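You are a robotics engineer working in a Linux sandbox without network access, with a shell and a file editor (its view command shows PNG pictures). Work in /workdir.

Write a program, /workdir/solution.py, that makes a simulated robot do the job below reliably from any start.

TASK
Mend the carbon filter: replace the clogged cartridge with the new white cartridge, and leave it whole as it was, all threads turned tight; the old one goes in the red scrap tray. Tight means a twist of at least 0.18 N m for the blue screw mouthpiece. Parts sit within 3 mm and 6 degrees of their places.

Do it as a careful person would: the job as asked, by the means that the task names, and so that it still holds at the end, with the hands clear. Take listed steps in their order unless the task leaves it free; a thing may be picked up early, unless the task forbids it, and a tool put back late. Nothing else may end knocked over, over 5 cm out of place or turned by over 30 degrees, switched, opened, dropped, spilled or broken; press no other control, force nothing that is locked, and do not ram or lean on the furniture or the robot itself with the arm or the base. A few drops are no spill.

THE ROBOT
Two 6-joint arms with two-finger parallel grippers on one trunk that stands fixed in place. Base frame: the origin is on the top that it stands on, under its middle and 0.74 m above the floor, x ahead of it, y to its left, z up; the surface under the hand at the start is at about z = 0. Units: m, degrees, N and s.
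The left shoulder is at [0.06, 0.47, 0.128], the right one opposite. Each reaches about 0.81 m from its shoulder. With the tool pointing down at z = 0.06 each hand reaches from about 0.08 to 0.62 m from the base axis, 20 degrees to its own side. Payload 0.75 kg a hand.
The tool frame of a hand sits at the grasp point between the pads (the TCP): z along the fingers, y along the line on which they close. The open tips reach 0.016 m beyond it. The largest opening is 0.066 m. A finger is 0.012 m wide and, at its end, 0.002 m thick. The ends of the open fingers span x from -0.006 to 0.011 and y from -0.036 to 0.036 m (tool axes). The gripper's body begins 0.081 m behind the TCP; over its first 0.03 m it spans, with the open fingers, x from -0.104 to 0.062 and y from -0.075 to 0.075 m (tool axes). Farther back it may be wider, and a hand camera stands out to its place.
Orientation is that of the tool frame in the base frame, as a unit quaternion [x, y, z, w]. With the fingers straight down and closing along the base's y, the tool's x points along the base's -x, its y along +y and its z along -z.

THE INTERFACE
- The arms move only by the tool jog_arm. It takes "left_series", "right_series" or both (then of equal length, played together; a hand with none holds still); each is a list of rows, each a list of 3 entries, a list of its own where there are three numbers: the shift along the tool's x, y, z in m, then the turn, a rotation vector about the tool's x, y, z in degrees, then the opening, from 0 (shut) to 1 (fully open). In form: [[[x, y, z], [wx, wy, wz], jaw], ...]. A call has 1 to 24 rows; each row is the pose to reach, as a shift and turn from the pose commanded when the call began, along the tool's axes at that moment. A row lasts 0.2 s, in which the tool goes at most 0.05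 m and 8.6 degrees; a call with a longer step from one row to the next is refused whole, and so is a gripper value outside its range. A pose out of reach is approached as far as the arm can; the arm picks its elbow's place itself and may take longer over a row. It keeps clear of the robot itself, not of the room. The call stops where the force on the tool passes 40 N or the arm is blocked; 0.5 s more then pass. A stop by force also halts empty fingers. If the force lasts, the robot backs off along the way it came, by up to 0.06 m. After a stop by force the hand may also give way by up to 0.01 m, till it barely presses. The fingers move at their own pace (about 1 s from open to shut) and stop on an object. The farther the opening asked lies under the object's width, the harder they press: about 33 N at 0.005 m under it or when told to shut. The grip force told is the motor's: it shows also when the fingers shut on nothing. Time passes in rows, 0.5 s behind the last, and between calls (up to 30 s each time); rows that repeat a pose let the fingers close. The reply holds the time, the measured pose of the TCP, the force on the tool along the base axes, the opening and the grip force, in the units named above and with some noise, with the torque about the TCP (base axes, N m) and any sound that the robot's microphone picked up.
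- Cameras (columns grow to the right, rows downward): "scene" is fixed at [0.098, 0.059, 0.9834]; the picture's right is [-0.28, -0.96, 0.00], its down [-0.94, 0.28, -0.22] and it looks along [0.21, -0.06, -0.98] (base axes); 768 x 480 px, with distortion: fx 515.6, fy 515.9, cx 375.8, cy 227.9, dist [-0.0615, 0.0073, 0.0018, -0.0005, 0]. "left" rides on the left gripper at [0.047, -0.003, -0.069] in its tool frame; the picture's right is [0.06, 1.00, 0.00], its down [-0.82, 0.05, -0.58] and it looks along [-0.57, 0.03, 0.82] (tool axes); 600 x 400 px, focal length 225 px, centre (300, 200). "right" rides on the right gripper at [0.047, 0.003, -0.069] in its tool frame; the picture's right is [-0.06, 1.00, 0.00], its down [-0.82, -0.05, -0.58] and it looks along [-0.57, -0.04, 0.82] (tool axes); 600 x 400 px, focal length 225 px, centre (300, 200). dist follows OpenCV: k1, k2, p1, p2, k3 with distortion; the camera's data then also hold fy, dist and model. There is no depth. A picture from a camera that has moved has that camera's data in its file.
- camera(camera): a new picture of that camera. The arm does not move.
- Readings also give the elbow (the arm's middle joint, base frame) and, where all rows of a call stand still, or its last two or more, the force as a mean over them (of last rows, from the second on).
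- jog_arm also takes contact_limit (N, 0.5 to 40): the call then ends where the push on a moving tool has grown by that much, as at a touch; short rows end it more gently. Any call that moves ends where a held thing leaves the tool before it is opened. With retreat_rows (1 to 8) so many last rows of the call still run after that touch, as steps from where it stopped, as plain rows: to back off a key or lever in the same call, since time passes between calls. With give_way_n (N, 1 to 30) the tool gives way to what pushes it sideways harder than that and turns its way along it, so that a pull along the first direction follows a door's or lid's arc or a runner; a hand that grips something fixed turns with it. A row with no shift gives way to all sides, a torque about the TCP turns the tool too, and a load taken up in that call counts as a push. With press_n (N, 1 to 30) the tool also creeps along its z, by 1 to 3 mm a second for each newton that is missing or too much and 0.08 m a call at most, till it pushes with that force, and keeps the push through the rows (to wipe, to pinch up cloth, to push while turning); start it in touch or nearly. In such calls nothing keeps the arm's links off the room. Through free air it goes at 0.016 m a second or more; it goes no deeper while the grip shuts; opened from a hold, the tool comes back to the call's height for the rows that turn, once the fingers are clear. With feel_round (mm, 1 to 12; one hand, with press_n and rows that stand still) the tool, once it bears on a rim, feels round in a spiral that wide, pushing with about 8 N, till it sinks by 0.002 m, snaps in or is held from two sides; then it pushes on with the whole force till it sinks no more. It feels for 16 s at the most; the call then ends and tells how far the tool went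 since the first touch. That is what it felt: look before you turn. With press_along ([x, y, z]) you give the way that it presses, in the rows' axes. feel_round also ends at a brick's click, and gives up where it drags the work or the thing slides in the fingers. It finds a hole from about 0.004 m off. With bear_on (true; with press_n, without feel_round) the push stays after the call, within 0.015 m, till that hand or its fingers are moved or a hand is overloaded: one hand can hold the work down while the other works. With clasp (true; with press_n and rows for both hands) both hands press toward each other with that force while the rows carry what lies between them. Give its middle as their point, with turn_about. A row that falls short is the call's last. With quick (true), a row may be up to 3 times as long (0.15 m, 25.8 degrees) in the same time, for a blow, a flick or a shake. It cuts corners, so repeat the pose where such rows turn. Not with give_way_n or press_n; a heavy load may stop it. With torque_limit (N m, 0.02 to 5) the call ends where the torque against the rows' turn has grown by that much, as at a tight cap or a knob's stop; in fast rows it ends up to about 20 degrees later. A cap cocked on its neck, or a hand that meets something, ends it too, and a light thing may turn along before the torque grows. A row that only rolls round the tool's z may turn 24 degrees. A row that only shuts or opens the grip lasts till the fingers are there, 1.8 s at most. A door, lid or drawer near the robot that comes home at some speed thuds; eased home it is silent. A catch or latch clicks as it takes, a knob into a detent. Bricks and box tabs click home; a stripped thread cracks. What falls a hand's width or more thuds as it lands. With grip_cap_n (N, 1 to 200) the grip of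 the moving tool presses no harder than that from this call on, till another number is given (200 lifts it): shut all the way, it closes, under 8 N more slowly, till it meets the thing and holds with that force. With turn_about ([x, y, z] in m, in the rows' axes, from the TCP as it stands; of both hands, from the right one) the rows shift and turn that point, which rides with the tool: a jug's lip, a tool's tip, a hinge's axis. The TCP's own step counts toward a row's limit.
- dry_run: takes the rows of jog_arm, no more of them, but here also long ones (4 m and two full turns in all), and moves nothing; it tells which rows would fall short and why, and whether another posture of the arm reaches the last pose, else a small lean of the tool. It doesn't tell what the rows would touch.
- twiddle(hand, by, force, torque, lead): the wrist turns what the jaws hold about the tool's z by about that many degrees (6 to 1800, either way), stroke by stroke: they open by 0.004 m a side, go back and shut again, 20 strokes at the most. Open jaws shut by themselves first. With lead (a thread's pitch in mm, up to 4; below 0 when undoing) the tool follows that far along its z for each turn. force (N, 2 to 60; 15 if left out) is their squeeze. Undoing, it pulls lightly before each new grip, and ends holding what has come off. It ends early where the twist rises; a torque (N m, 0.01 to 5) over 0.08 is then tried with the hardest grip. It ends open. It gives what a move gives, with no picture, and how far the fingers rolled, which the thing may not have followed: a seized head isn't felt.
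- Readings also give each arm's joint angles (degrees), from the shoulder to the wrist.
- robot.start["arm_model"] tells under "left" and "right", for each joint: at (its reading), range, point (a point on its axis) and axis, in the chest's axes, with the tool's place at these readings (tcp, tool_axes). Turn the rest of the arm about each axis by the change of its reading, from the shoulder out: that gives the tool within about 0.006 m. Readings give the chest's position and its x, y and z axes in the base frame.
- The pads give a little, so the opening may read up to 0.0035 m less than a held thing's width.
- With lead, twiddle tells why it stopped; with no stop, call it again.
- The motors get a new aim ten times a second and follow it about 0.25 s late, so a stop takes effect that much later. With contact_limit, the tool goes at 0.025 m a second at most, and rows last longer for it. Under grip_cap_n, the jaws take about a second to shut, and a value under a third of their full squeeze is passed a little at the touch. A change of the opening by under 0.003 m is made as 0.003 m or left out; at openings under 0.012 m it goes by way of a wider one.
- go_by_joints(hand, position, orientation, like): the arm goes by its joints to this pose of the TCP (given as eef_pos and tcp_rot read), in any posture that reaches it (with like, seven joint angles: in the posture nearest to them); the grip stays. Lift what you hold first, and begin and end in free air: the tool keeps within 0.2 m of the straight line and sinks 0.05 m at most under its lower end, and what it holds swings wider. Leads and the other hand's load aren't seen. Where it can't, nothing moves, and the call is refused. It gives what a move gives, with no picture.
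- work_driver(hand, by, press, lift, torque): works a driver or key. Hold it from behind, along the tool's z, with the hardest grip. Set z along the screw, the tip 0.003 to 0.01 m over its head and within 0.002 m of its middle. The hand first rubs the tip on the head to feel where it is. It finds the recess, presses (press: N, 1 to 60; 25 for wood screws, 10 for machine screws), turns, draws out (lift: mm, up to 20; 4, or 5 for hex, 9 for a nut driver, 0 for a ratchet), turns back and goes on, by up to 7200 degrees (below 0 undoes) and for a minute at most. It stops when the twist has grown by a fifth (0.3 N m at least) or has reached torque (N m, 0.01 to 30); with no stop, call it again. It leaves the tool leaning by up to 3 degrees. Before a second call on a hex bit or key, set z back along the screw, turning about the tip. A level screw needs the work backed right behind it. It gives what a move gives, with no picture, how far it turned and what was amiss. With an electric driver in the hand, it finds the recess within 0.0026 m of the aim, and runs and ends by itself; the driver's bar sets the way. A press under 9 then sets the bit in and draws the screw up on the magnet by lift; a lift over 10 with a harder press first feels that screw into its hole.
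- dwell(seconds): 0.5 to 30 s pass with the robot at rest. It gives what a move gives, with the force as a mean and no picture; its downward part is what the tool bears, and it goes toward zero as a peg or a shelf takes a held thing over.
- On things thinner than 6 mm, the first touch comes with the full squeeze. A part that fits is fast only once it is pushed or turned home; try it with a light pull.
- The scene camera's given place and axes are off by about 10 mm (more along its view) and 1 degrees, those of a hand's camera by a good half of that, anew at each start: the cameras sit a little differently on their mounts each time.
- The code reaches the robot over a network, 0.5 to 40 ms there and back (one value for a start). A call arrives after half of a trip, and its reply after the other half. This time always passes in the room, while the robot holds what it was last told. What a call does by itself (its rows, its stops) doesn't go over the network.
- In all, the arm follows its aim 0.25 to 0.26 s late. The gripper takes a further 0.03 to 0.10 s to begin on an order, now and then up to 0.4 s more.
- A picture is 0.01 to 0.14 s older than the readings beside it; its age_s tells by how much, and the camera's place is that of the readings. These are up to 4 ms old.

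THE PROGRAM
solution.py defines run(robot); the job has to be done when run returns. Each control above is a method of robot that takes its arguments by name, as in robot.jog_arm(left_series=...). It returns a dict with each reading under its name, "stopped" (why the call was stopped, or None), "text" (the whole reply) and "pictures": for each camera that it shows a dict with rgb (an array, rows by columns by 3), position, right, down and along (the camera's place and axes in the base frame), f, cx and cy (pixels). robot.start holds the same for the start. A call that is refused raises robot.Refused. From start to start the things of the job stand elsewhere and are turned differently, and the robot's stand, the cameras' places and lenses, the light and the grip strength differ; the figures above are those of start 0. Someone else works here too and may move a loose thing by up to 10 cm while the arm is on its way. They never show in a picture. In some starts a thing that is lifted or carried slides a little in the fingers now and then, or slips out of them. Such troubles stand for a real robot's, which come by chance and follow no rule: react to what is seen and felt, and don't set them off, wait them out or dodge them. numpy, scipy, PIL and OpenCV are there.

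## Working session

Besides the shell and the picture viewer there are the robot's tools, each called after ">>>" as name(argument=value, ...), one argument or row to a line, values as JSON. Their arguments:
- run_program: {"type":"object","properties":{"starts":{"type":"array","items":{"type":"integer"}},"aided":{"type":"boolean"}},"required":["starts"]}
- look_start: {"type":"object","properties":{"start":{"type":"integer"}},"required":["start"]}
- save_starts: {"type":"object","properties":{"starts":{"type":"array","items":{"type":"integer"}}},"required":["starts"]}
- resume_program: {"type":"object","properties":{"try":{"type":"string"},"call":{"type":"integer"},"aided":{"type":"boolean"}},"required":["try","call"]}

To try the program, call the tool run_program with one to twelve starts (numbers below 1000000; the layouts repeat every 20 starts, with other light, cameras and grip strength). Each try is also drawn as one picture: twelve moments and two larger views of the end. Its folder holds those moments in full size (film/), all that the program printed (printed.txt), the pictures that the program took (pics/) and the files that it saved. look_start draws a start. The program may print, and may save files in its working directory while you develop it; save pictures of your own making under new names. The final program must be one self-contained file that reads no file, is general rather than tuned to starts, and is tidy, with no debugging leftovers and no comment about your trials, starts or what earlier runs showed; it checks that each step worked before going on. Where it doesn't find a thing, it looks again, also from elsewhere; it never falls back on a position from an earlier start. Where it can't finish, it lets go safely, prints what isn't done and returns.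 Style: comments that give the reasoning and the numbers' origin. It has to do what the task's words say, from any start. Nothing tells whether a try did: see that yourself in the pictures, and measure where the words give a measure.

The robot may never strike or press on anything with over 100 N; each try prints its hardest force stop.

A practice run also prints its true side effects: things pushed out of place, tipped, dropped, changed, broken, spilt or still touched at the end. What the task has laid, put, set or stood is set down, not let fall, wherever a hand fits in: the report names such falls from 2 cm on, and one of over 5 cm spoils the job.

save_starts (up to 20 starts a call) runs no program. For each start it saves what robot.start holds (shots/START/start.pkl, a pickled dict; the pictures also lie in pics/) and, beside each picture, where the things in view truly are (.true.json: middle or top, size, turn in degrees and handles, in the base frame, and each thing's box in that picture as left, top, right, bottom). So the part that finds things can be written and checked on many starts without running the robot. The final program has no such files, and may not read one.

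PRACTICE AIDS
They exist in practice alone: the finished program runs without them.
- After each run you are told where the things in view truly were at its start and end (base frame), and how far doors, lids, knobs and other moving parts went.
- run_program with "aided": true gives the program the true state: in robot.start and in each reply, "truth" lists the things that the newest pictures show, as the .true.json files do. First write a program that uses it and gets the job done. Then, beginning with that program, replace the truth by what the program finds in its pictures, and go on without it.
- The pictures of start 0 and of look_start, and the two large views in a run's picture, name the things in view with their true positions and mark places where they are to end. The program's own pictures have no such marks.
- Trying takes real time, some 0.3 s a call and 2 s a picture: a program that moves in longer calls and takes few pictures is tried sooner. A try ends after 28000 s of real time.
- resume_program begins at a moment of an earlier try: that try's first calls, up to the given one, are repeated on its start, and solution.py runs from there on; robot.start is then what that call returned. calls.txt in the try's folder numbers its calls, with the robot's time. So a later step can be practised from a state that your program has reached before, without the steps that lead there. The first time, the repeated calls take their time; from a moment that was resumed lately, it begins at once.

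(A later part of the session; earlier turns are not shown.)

View /workdir/v/leaf.png

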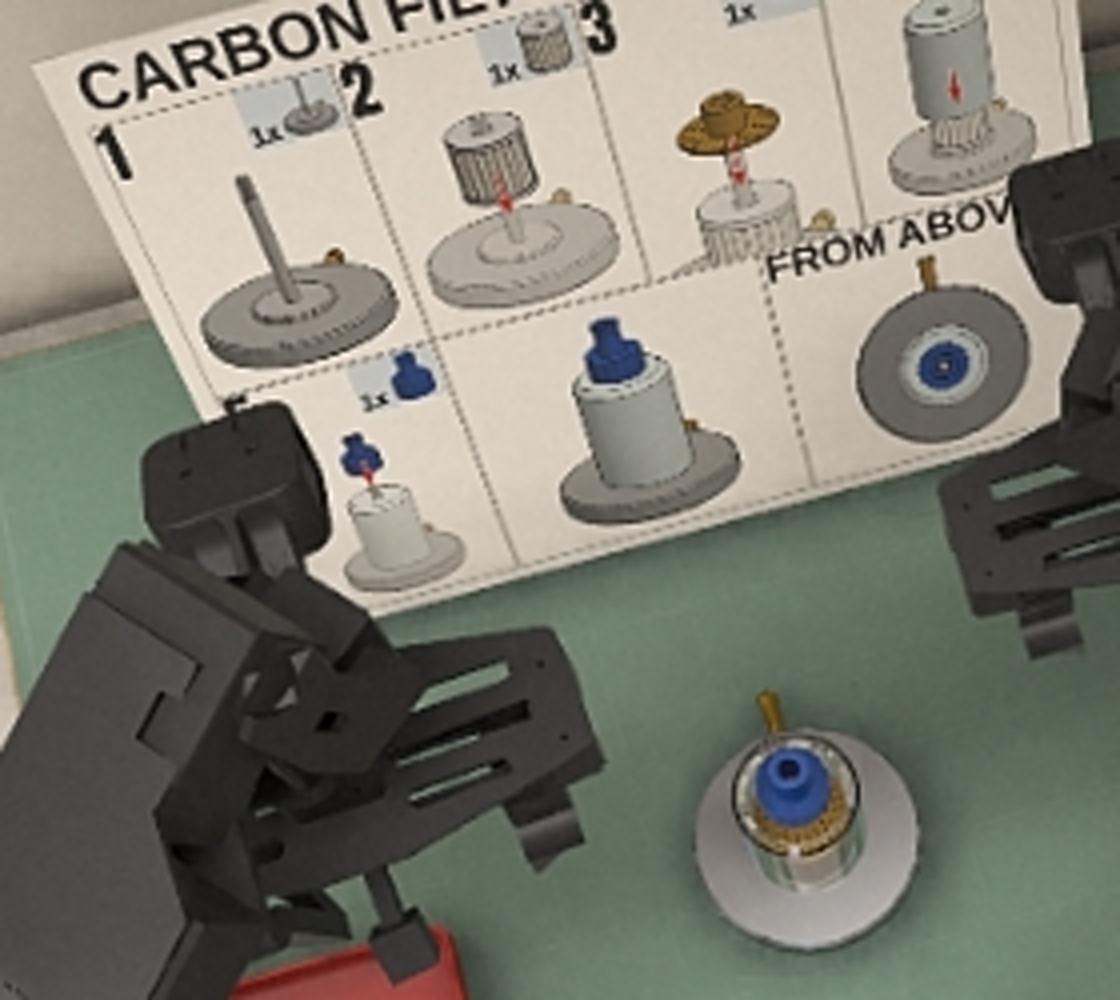

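View /workdir/v/all_a.png

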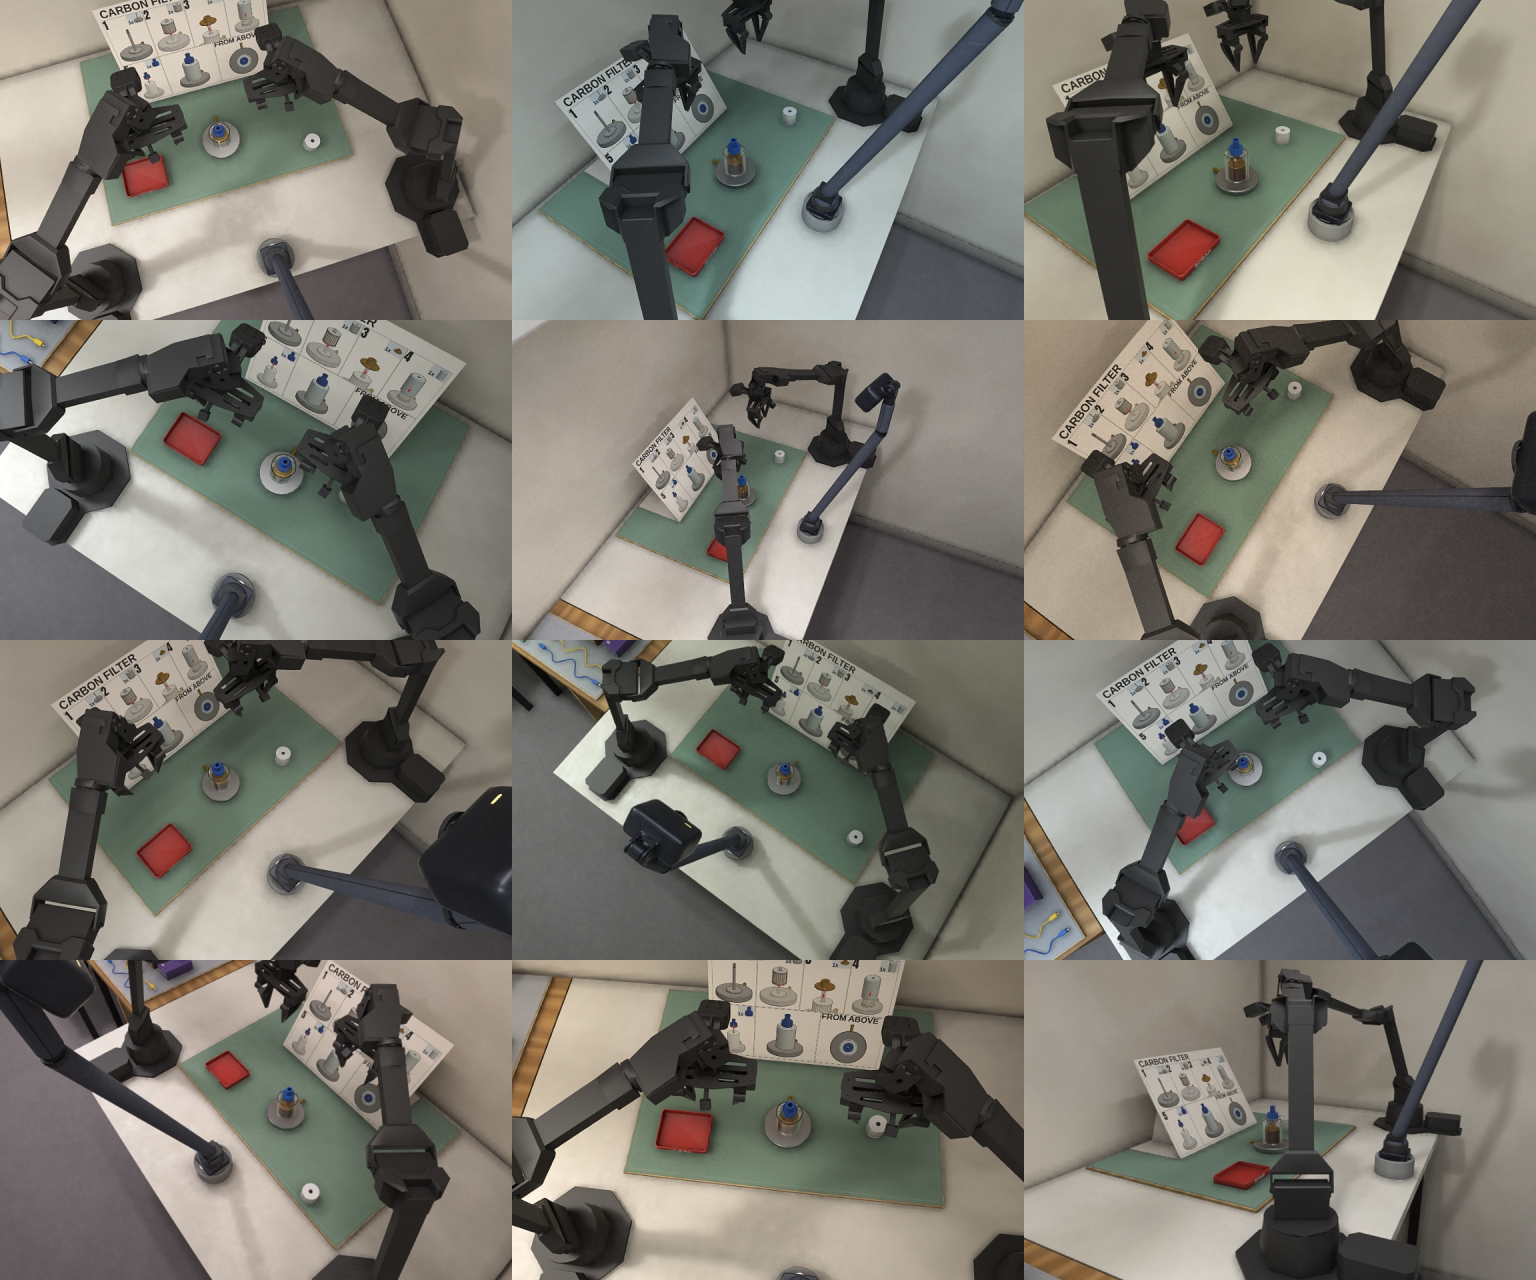

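View /workdir/v/all_b.png

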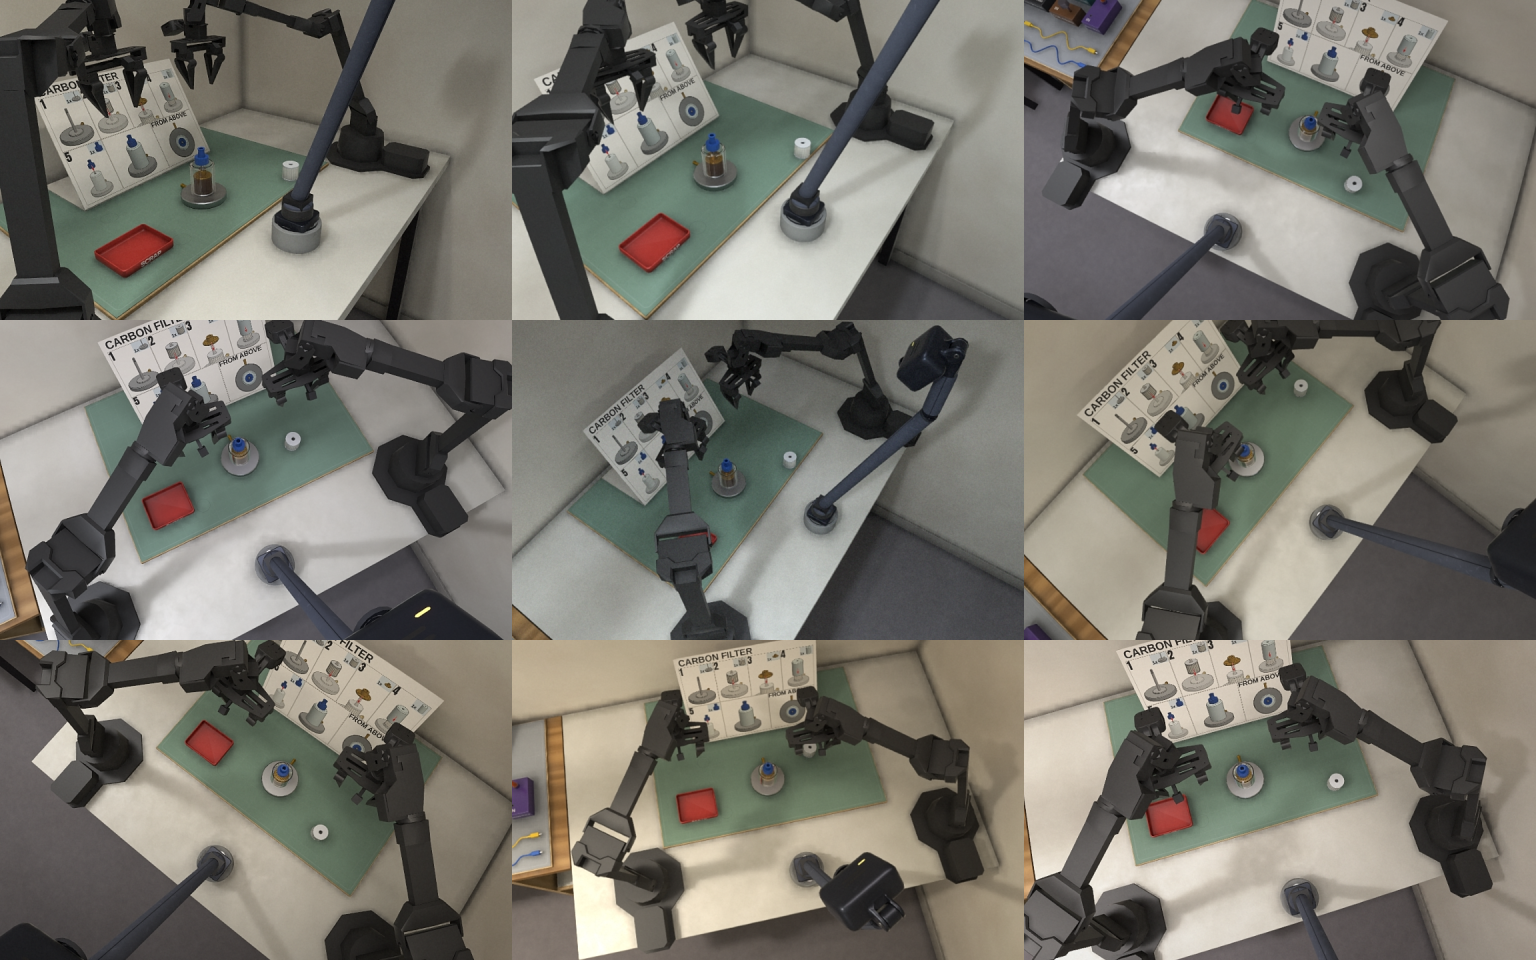

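```bash
cd /workdir; cat > solution.py <<'EOF'
import numpy as np, pickle
from scipy.spatial.transform import Rotation as Rot
DOWN = np.array([[-1,0,0],[0,1,0],[0,0,-1.]])
def Rz(d): return Rot.from_euler('z',d,degrees=True).as_matrix()
def Ry(d): return Rot.from_euler('y',d,degrees=True).as_matrix()
LOG=[]
class Arm:
    def __init__(s, robot, name):
        s.robot=robot; s.name=name; s.last=robot.start
        s.p,s.R=s.read(robot.start); s.jaw=1.0
    def read(s,r):
        return np.array(r[s.name+'_eef_pos']), Rot.from_quat(r[s.name+'_tcp_rot']).as_matrix()
    def go(s,p,R,jaw=None,step=0.03,**kw):
        if jaw is not None: s.jaw=jaw
        p=np.array(p,float)
        d=s.R.T@(p-s.p); w=np.degrees(Rot.from_matrix(s.R.T@R).as_rotvec())
        n=int(max(1,np.ceil(np.linalg.norm(d)/step),np.ceil(np.linalg.norm(w)/8)))
        assert n<=24
        rows=[[list(d*k/n),list(w*k/n),s.jaw] for k in range(1,n+1)]
        r=s.robot.jog_arm(**{s.name+'_series':rows},**kw)
        s.p,s.R=p,R
        pp,RR=s.read(r)
        print(s.name,'t',r['time'],'cmd',p.round(4),'err',((pp-p)*1000).round(1),np.degrees(Rot.from_matrix(RR@R.T).as_rotvec()).round(1),r['stopped'],r[s.name+'_wrist_force'], list(r['pictures']))
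        return r
def run(robot):
    T={t['name']:t for t in robot.start['truth']} if isinstance(robot.start['truth'],list) else robot.start['truth']
    print(T)
    L=Arm(robot,'left'); Rr=Arm(robot,'right')
    c=np.array(T['glass filter dome']['centre'])
    def pic(n):
        r=robot.camera(camera=n); LOG.append(r); return r
    r=Rr.go([0.25,-0.25,0.25],DOWN); print(r['text'])
    L.go([c[0],c[1],0.22],DOWN); r=pic('left'); print(r['text']); print(r.keys()); print(r['truth'])
    L.go([c[0],c[1],0.17],DOWN); pic('left')
    L.go([c[0]+0.04,c[1],0.18],DOWN); pic('left')
    L.go([c[0],c[1],0.2],Rz(-55)@DOWN); pic('left')
    L.go([c[0],c[1],0.16],Rz(-55)@DOWN); pic('left')
    # side view
    u=np.array([c[0]-0.06,c[1]+0.47,0]); u/=np.linalg.norm(u); az=np.degrees(np.arctan2(u[1],u[0]))
    Rr.go(c-0.12*u+[0,0,0.12],Rz(az)@Ry(-30)@DOWN); pic('right')
    L.go([0.3,0.2,0.25],DOWN); 
    Rr.go(c-0.09*u+[0,0,0.02],Rz(az)@Ry(-40)@DOWN); pic('right')
    Rr.go(c-0.06*u+[0,0,0.0],Rz(az)@Ry(-40)@DOWN); pic('right'); pic('scene')
    Rr.go(c-0.15*u+[0,0,0.1],Rz(az)@Ry(-40)@DOWN)
    Rr.go([0.25,-0.25,0.25],DOWN)
    L.go([0.42,0.13,0.22],Ry(-25)@DOWN); pic('left')
    L.go([0.42,0.0,0.22],Ry(-25)@DOWN); pic('left')
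    pickle.dump(LOG,open('log.pkl','wb'))
EOF
```

```text
(no output)
```

>>> run_program(
  starts=[0],
  aided=true,
)

```text
start 0: the program ran to its end; ended at 22 s after 25 calls; force stops 0; side effects: none; picture: runs/002_start0/film.png
truly, at the start (base frame, m): white cartridge middle [0.273, -0.193, 0.031], turned 171.0 degrees; glass filter dome middle [0.355, 0.052, 0.065], turned -90.0 degrees; blue screw mouthpiece middle [0.355, 0.052, 0.121], turned -90.0 degrees; scrap top [0.315, 0.287, 0.015], turned -90.0 degrees; steel filter foot middle [0.366, 0.052, 0.064], turned -90.0 degrees; red scrap tray middle [0.315, 0.287, 0.02], turned -90.0 degrees; green work board middle [0.465, 0.052, 0.006], turned -90.0 degrees; filter leaflet middle [0.622, 0.052, 0.144], turned -90.0 degrees
truly, at the end (base frame, m): white cartridge middle [0.273, -0.193, 0.031], turned 171.0 degrees; glass filter dome middle [0.355, 0.052, 0.065], turned -90.0 degrees; blue screw mouthpiece middle [0.355, 0.052, 0.121], turned -90.0 degrees; steel filter foot middle [0.366, 0.052, 0.064], turned -90.0 degrees; green work board middle [0.465, 0.052, 0.006], turned -90.0 degrees; filter leaflet middle [0.622, 0.052, 0.144], turned -90.0 degrees; red scrap tray middle [0.315, 0.287, 0.02], turned -90.0 degrees
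d [0.355 0.052 0.22 ] err [0.7 1.6 3. ] [0.1 0.1 0.1] None [-12.4, 18.2, -10.5] []
taken
dict_keys(['stopped', 'text', 'taken', 'truth', 'pictures'])
[{'name': 'white cartridge', 'centre': [0.273, -0.193, 0.031], 'size': [0.042, 0.042, 0.04], 'yaw': 171.0, 'tilt': 0, 'foot_top_z': [0.011, 0.051]}, {'name': 'glass filter dome', 'centre': [0.355, 0.052, 0.065], 'size': [0.058, 0.056, 0.076], 'yaw': -90.0, 'tilt': 0, 'foot_top_z': [0.027, 0.103]}, {'name': 'blue screw mouthpiece', 'centre': [0.355, 0.052, 0.121], 'size': [0.032, 0.03, 0.036], 'yaw': -90.0, 'tilt': 0, 'foot_top_z': [0.103, 0.139]}, {'name': 'scrap', 'top': [0.315, 0.287, 0.015], 'size': [0.114, 0.089], 'yaw': -90.0}, {'name': 'steel filter foot', 'centre': [0.366, 0.052, 0.064], 'size': [0.11, 0.13, 0.105], 'yaw': -90.0, 'tilt': 0, 'foot_top_z': [0.011, 0.116]}, {'name': 'green work board', 'centre': [0.465, 0.052, 0.006], 'size': [0.72, 0.52, 0.011], 'yaw': -90.0, 'tilt': 0, 'foot_top_z': [0.0, 0.011]}, {'name': 'filter leaflet', 'centre': [0.622, 0.052, 0.144], 'size': [0.42, 0.193, 0.265], 'yaw': -90.0, 'tilt': 0, 'foot_top_z': [0.011, 0.276]}, {'name': 'red scrap tray', 'centre': [0.315, 0.287, 0.02], 'size': [0.12, 0.095, 0.018], 'yaw': -90.0, 'tilt': 0, 'foot_top_z': [0.011, 0.029]}]
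left t 4.6 cmd [0.355 0.052 0.17 ] err [  2.5  -1.7 -13.2] [1.5 1.  0.1] None [14.7, -18.6, 4.7] []
left t 5.5 cmd [0.395 0.052 0.18 ] err [-1.4 -0.7  2.3] [-0.2 -0.2  0.2] None [-14.7, 18.7, -9.1] []
left t 7.5 cmd [0.355 0.052 0.2  ] err [  3.3  -2.  -14.2] [1.1 1.  0.5] None [15.0, -20.4, 8.0] []
left t 8.4 cmd [0.355 0.052 0.16 ] err [  2.1  -1.8 -13.5] [1.1 1.  0.3] None [14.6, -19.0, 5.3] []
right t 10.7 cmd [ 0.296  -0.0525  0.185 ] err [-1.8 -5.7  1.8] [-0.4 -0.2 -0.7] None [-5.8, -10.5, -3.7] []
left t 12.7 cmd [0.3  0.2  0.25] err [ 1.6 -5.5 -5.1] [ 0.1  0.2 -0.7] None [8.0, -8.6, 4.5] []
right t 14.2 cmd [ 0.3107 -0.0264  0.085 ] err [-0.   1.6  9. ] [ 0.5 -0.5 -0.1] None [1.1, 2.4, 5.6] []
right t 15.1 cmd [ 3.255e-01 -2.000e-04  6.500e-02] err [-2.5 -3.9  2.3] [-0.2  0.  -0.2] None [-5.5, -10.5, 1.3] []
right t 16.7 cmd [ 0.2812 -0.0786  0.165 ] err [ 0.7  2.6 -3.5] [-0.2 -0.  -0.2] None [4.9, 10.4, -0.4] []
right t 19.0 cmd [ 0.25 -0.25  0.25] err [-0.4  0.2 -5.4] [-0.6  0.2  0.6] None [-0.7, 0.2, -6.9] []
left t 20.5 cmd [0.42 0.13 0.22] err [-2.6  2.9  1. ] [0.2 0.8 0.2] None [-7.5, 9.7, -4.3] []
left t 22.1 cmd [0.42 0.   0.22] err [-0.5  5.5  1.5] [-0.2  0.2  0.1] None [-5.5, 9.3, -2.2] []
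```

```bash
cd /workdir; ls -R runs/002_start0 | head -60; cat runs/002_start0/calls.txt | cut -c1-200; sed -n 2,30p runs/002_start0/printed.txt | cut -c1-300
```

```text
runs/002_start0:
calls.txt
film
film.png
log.pkl
pics
printed.txt
solution.py

runs/002_start0/film:
00_0s.png
01_0s.png
02_6s.png
03_6s.png
04_11s.png
05_11s.png
06_15s.png
07_15s.png
08_21s.png
09_21s.png
10_22s.png
11_22s.png

runs/002_start0/pics:
000_left.json
000_left.png
000_right.json
000_right.png
000_scene.json
000_scene.png
003_left.json
003_left.png
005_left.json
005_left.png
008_left.json
008_left.png
010_left.json
010_left.png
012_left.json
012_left.png
015_right.json
015_right.png
018_right.json
018_right.png
020_right.json
020_right.png
021_scene.json
021_scene.png
026_left.json
026_left.png
028_left.json
028_left.png
1 1.9 s jog_arm
2 3.6 s jog_arm
3 3.6 s camera
4 4.6 s jog_arm
5 4.6 s camera
6 5.5 s jog_arm
7 5.5 s camera
8 7.5 s jog_arm
9 7.5 s camera
10 8.4 s jog_arm
11 8.4 s camera
12 10.7 s jog_arm
13 10.7 s camera
14 12.7 s jog_arm
15 14.2 s jog_arm
16 14.2 s camera
17 15.1 s jog_arm
18 15.1 s camera
19 15.2 s camera
20 16.7 s jog_arm
21 19.0 s jog_arm
22 20.5 s jog_arm
23 20.5 s camera
24 22.1 s jog_arm
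25 22.1 s camera
right t 1.9 cmd [ 0.25 -0.25  0.25] err [ 0.1  2.7 -0.2] [-0.3  0.3  0.2] None [5.3, 7.9, 6.3] []
time: 1.9
left_eef_pos: [0.307, 0.1774, 0.3037]
left_tcp_rot: [0.0, 1.0, 0.005, -0.004]
left_wrist_force: [-0.2, 0.9, -0.2]
left_torque: [-0.08, 0.02, -0.01]
left_grip_width: 0.066
left_grasp_force: 0.0
left_joint angles: [49.8, 7.5, 0.0, 66.0, 0.0, 107.3, 49.8]
left_elbow: [0.1229, 0.3948, 0.418]
right_eef_pos: [0.2501, -0.2473, 0.2498]
right_tcp_rot: [-0.002, 1.0, -0.003, -0.003]
right_wrist_force: [5.3, 7.9, 6.3]
right_torque: [-0.17, 0.23, -0.02]
right_grip_width: 0.066
right_grasp_force: 0.1
right_joint angles: [49.5, -12.2, 0.0, 99.2, 0.0, 93.5, 49.2]
right_elbow: [0.0569, -0.4738, 0.4339]
right joints allow a turn about the tool's z of: [120.0, -220.0]
chest position: [-0.0, -0.0, 0.1281]
chest axes: [[1.0, 0.0, 0.0], [0.0, 1.0, 0.0], [0.0, 0.0, 1.0]]
left t 3.6 cmd [0.355 0.052 0.22 ] err [0.7 1.6 3. ] [0.1 0.1 0.1] None [-12.4, 18.2, -10.5] []
taken
dict_keys(['stopped', 'text', 'taken', 'truth', 'pictures'])
[{'name': 'white cartridge', 'centre': [0.273, -0.193, 0.031], 'size': [0.042, 0.042, 0.04], 'yaw': 171.0, 'tilt': 0, 'foot_top_z': [0.011, 0.051]}, {'name': 'glass filter dome', 'centre': [0.355, 0.052, 0.065], 'size': [0.058, 0.056, 0.076], 'yaw': -90.0, 'tilt': 0, 'foot_top_z': [0.027, 0.103]}, {
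left t 4.6 cmd [0.355 0.052 0.17 ] err [  2.5  -1.7 -13.2] [1.5 1.  0.1] None [14.7, -18.6, 4.7] []
left t 5.5 cmd [0.395 0.052 0.18 ] err [-1.4 -0.7  2.3] [-0.2 -0.2  0.2] None [-14.7, 18.7, -9.1] []
left t 7.5 cmd [0.355 0.052 0.2  ] err [  3.3  -2.  -14.2] [1.1 1.  0.5] None [15.0, -20.4, 8.0] []
left t 8.4 cmd [0.355 0.052 0.16 ] err [  2.1  -1.8 -13.5] [1.1 1.  0.3] None [14.6, -19.0, 5.3] []
```

View /workdir/runs/002_start0/film.png

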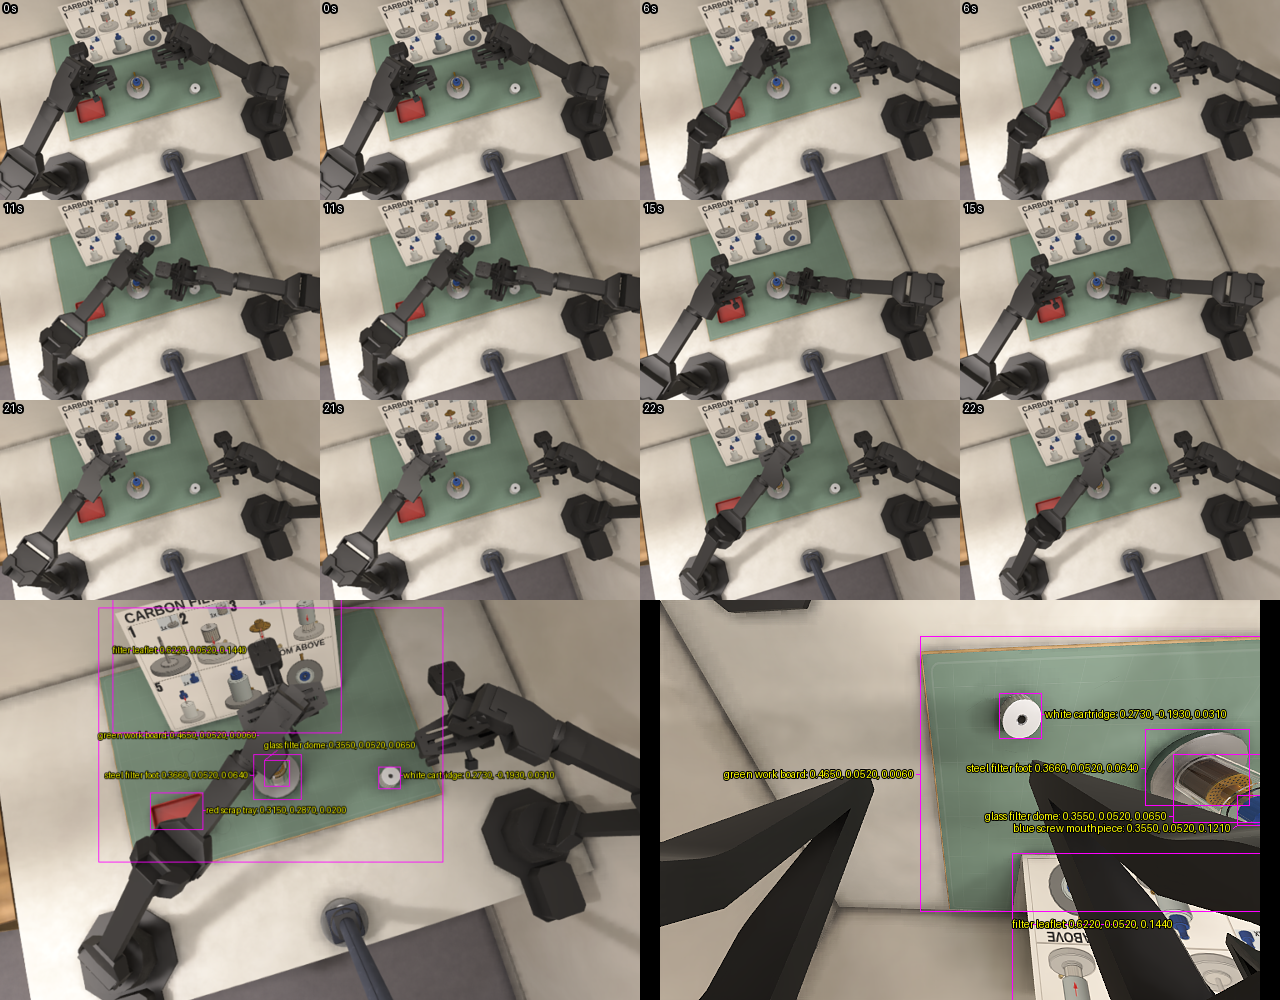

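```bash
cd /workdir; cat > mont.py <<'EOF'
import sys, cv2, numpy as np
def mont(ims, out, cols=2, scale=1.0):
    h=max(i.shape[0] for i in ims); w=max(i.shape[1] for i in ims)
    ims=[cv2.copyMakeBorder(i,0,h-i.shape[0],0,w-i.shape[1],cv2.BORDER_CONSTANT) for i in ims]
    while len(ims)%cols: ims.append(np.zeros_like(ims[0]))
    m=np.vstack([np.hstack(ims[r:r+cols]) for r in range(0,len(ims),cols)])
    if scale!=1: m=cv2.resize(m,None,fx=scale,fy=scale,interpolation=cv2.INTER_CUBIC if scale>1 else cv2.INTER_AREA)
    cv2.imwrite(out,m)
if __name__=='__main__':
    out,cols,scale=sys.argv[1],int(sys.argv[2]),float(sys.argv[3])
    ims=[]
    for f in sys.argv[4:]:
        im=cv2.imread(f); cv2.putText(im,f.split('/')[-1][:-4],(4,14),0,0.5,(0,255,255),1); ims.append(im)
    mont(ims,out,cols,scale)
EOF
P=runs/002_start0/pics; python3 mont.py v/m.png 2 1.25 $P/003_left.png $P/005_left.png $P/012_left.png $P/015_right.png $P/018_right.png $P/020_right.png
python3 -c "
import cv2
im=cv2.imread('$P/020_right.png'); cv2.imwrite('v/a.png',cv2.resize(im[::-1,::-1][100:400,150:450],None,fx=3.5,fy=3.5,interpolation=cv2.INTER_CUBIC))
im=cv2.imread('$P/026_left.png');im2=cv2.imread('$P/028_left.png'); import numpy as np; cv2.imwrite('v/b.png',cv2.resize(np.vstack([im[::-1,::-1],im2[::-1,::-1]]),None,fx=1.5,fy=1.5,interpolation=cv2.INTER_CUBIC))
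"
```

```text
(no output)
```

View /workdir/v/m.png

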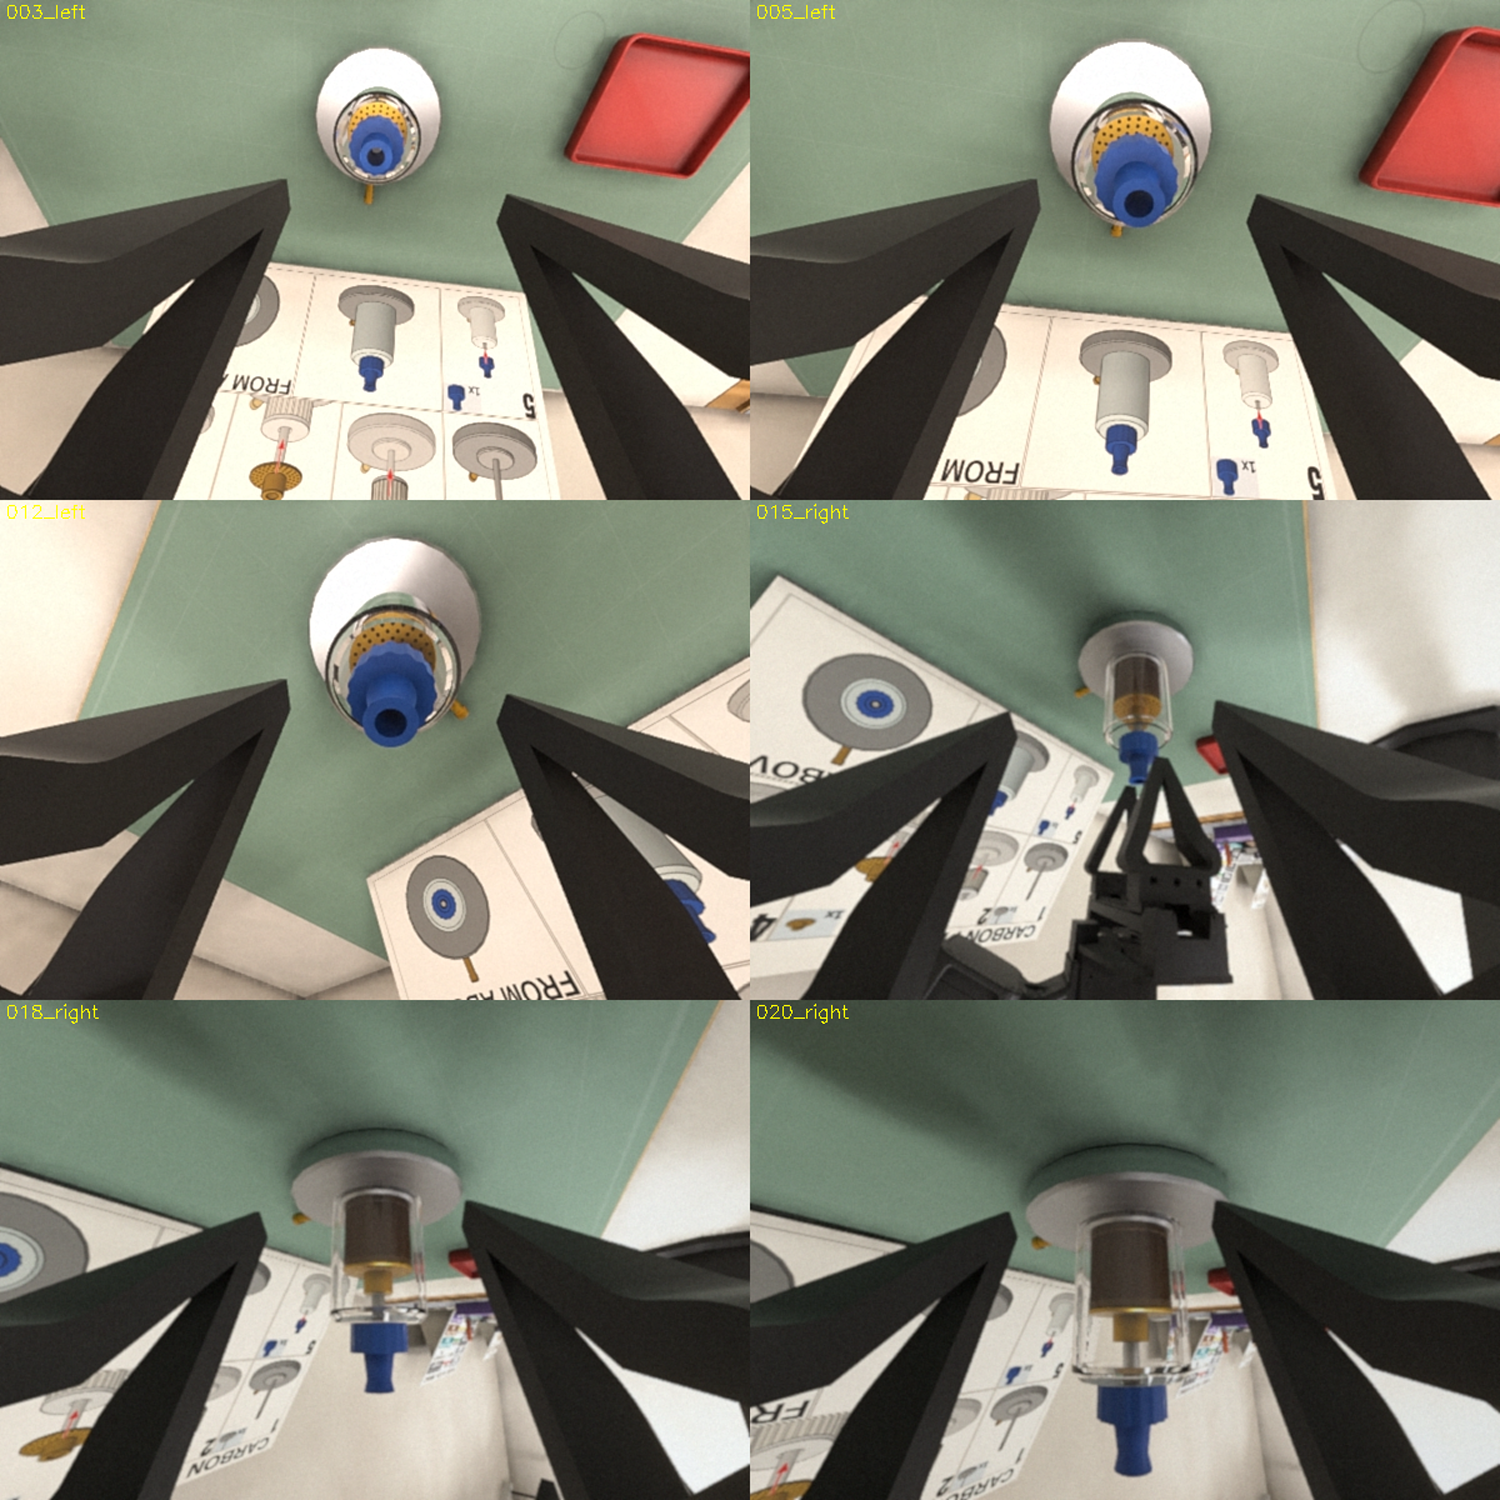

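View /workdir/v/b.png

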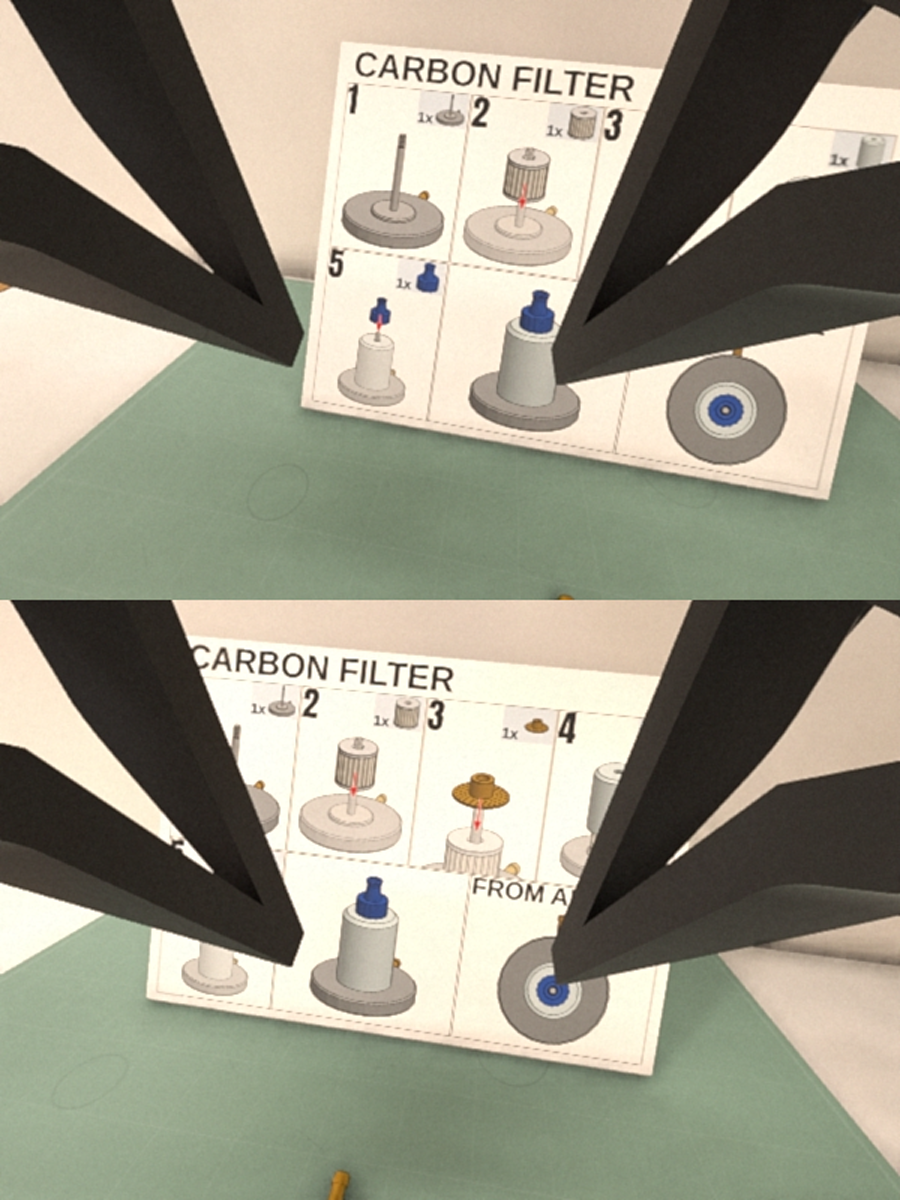

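View /workdir/v/a.png

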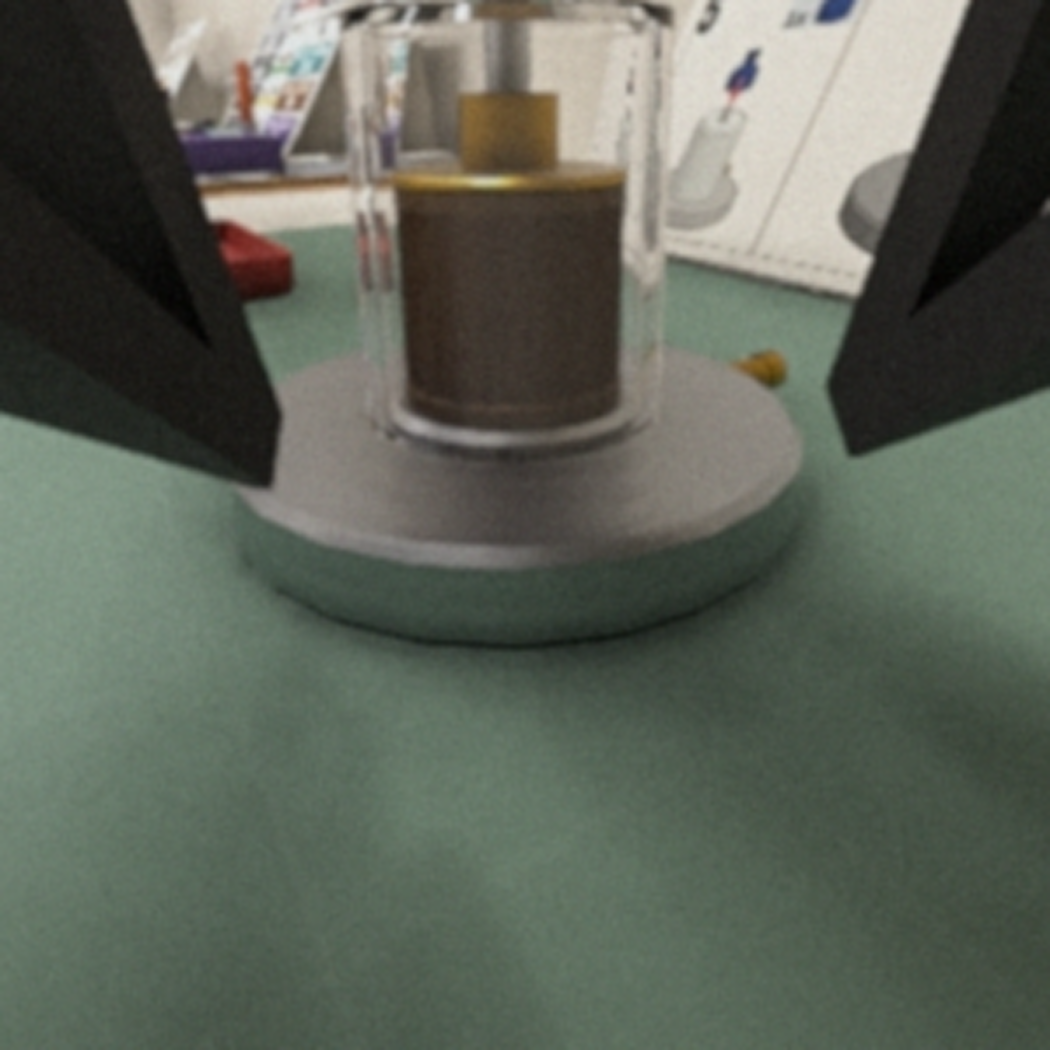

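```bash
cd /workdir; P=runs/002_start0/pics; python3 -c "
import cv2, numpy as np
a=cv2.imread('$P/012_left.png')[10:220,210:420]; b=cv2.imread('$P/005_left.png')[10:220,200:410]
cv2.imwrite('v/b.png',cv2.resize(np.hstack([a,b]),None,fx=3.5,fy=3.5,interpolation=cv2.INTER_CUBIC))
"
```

```text
(no output)
```

View /workdir/v/b.png

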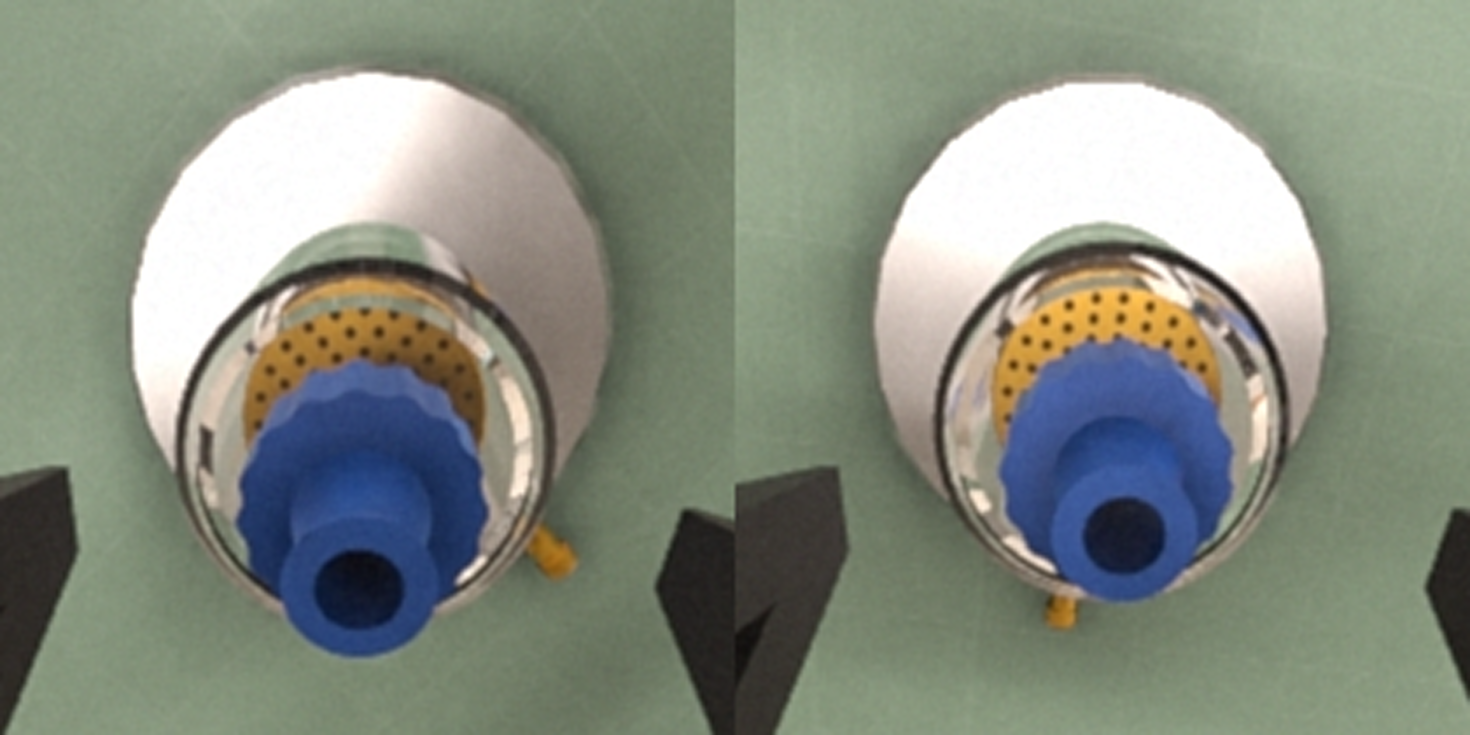

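```bash
cd /workdir; cat > kin.py <<'EOF'
import numpy as np
from scipy.spatial.transform import Rotation as Rot
DOWN = np.array([[-1,0,0],[0,1,0],[0,0,-1.]])
def rv(v): return Rot.from_rotvec(v).as_matrix()
def Rz(d): return Rot.from_euler('z',d,degrees=True).as_matrix()
def Ry(d): return Rot.from_euler('y',d,degrees=True).as_matrix()
IDX=[0,1,3,4,5,6]
class Kin:
    def __init__(s,start,name):
        m=start['arm_model'][name]
        s.q0=np.radians(np.array(m['at'])[IDX])
        s.pts=np.array(m['point'])[IDX]+start['chest position']
        s.ax=np.array(m['axis'])[IDX]; s.ax/=np.linalg.norm(s.ax,axis=1)[:,None]
        s.p0=np.array(m['tcp'])+start['chest position']
        s.R0=Rot.from_matrix(np.array(m['tool_axes']).T).as_matrix()
    def fk(s,q,jac=False):
        R=np.eye(3); t=np.zeros(3); A=[];P=[]
        for i in range(6):
            A.append(R@s.ax[i]); P.append(R@s.pts[i]+t)
            Ri=rv(s.ax[i]*(q[i]-s.q0[i]))
            t=t+R@(s.pts[i]-Ri@s.pts[i]); R=R@Ri
        p=R@s.p0+t; R=R@s.R0
        if not jac: return p,R
        A=np.array(A);P=np.array(P)
        return p,R,np.vstack([np.cross(A,p-P).T,A.T])
    def ik(s,p,R,q):
        q=np.array(q,float)
        for _ in range(60):
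            pp,RR,J=s.fk(q,True)
            e=np.r_[p-pp,Rot.from_matrix(R@RR.T).as_rotvec()]
            if np.abs(e).max()<1e-7: break
            d=np.linalg.solve(J.T@J+1e-7*np.eye(6),J.T@e)
            q+=d*min(1,0.3/np.abs(d).max())
        return q
EOF
cat > base.py <<'EOF'
import pickle
LOG=[]
class Arm:
    def __init__(s, robot, name):
        s.robot=robot; s.name=name; s.k=Kin(robot.start,name)
        s.p,s.R=s.read(robot.start); s.jaw=1.0; s.q=s.k.ik(s.p,s.R,s.k.q0)
    def read(s,r):
        return np.array(r[s.name+'_eef_pos']), Rot.from_quat(r[s.name+'_tcp_rot']).as_matrix()
    def go(s,p,R,jaw=None,step=0.03,hold=0,**kw):
        if jaw is not None: s.jaw=jaw
        p=np.array(p,float)
        d=s.R.T@(p-s.p); w=np.degrees(Rot.from_matrix(s.R.T@R).as_rotvec())
        n=int(max(1,np.ceil(np.linalg.norm(d)/step),np.ceil(np.linalg.norm(w)/8)))
        assert n<=24
        rows=[[list(d*k/n),list(w*k/n),s.jaw] for k in range(1,n+1)]
        rows+=[rows[-1]]*hold
        r=s.robot.jog_arm(**{s.name+'_series':rows},**kw)
        s.p,s.R=p,R
        s.q=s.k.ik(p,R,s.q)
        pp,RR=s.read(r)
        LOG.append(dict(arm=s.name,qc=s.q.copy(),qm=s.k.ik(pp,RR,s.q),r=r,p=p,R=R))
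        return r
    def goq(s,q,**kw):
        return s.go(*s.k.fk(q),**kw)
EOF
cat kin.py base.py > solution.py; cat >> solution.py <<'EOF'
def run(robot):
    T={t['name']:t for t in robot.start['truth']}
    L=Arm(robot,'left'); Rr=Arm(robot,'right')
    for A,sg in ((L,1),(Rr,-1)):
        A.go([0.27,0.15*sg,0.2],Rz(-57*sg)@DOWN)
        q=A.q.copy()
        amp=np.radians([1.5,1.5,1.5,3,3,3])
        seq=list(np.linspace(0,1,6))+list(np.linspace(1,-1,17))[1:]+list(np.linspace(-1,1,17))[1:]
        for a in seq: A.goq(q+amp*a)
        for i in range(3):
            r=robot.dwell(seconds=3); LOG.append(dict(arm=A.name,qc=A.q.copy(),qm=A.k.ik(*A.read(r),A.q),r=r))
        for a in [-1,1,-1,1,-.6,.6,-.6,.6,0]: A.goq(q+amp*a)
    pickle.dump((robot.start,LOG),open('log.pkl','wb'))
EOF
```

```text
(no output)
```

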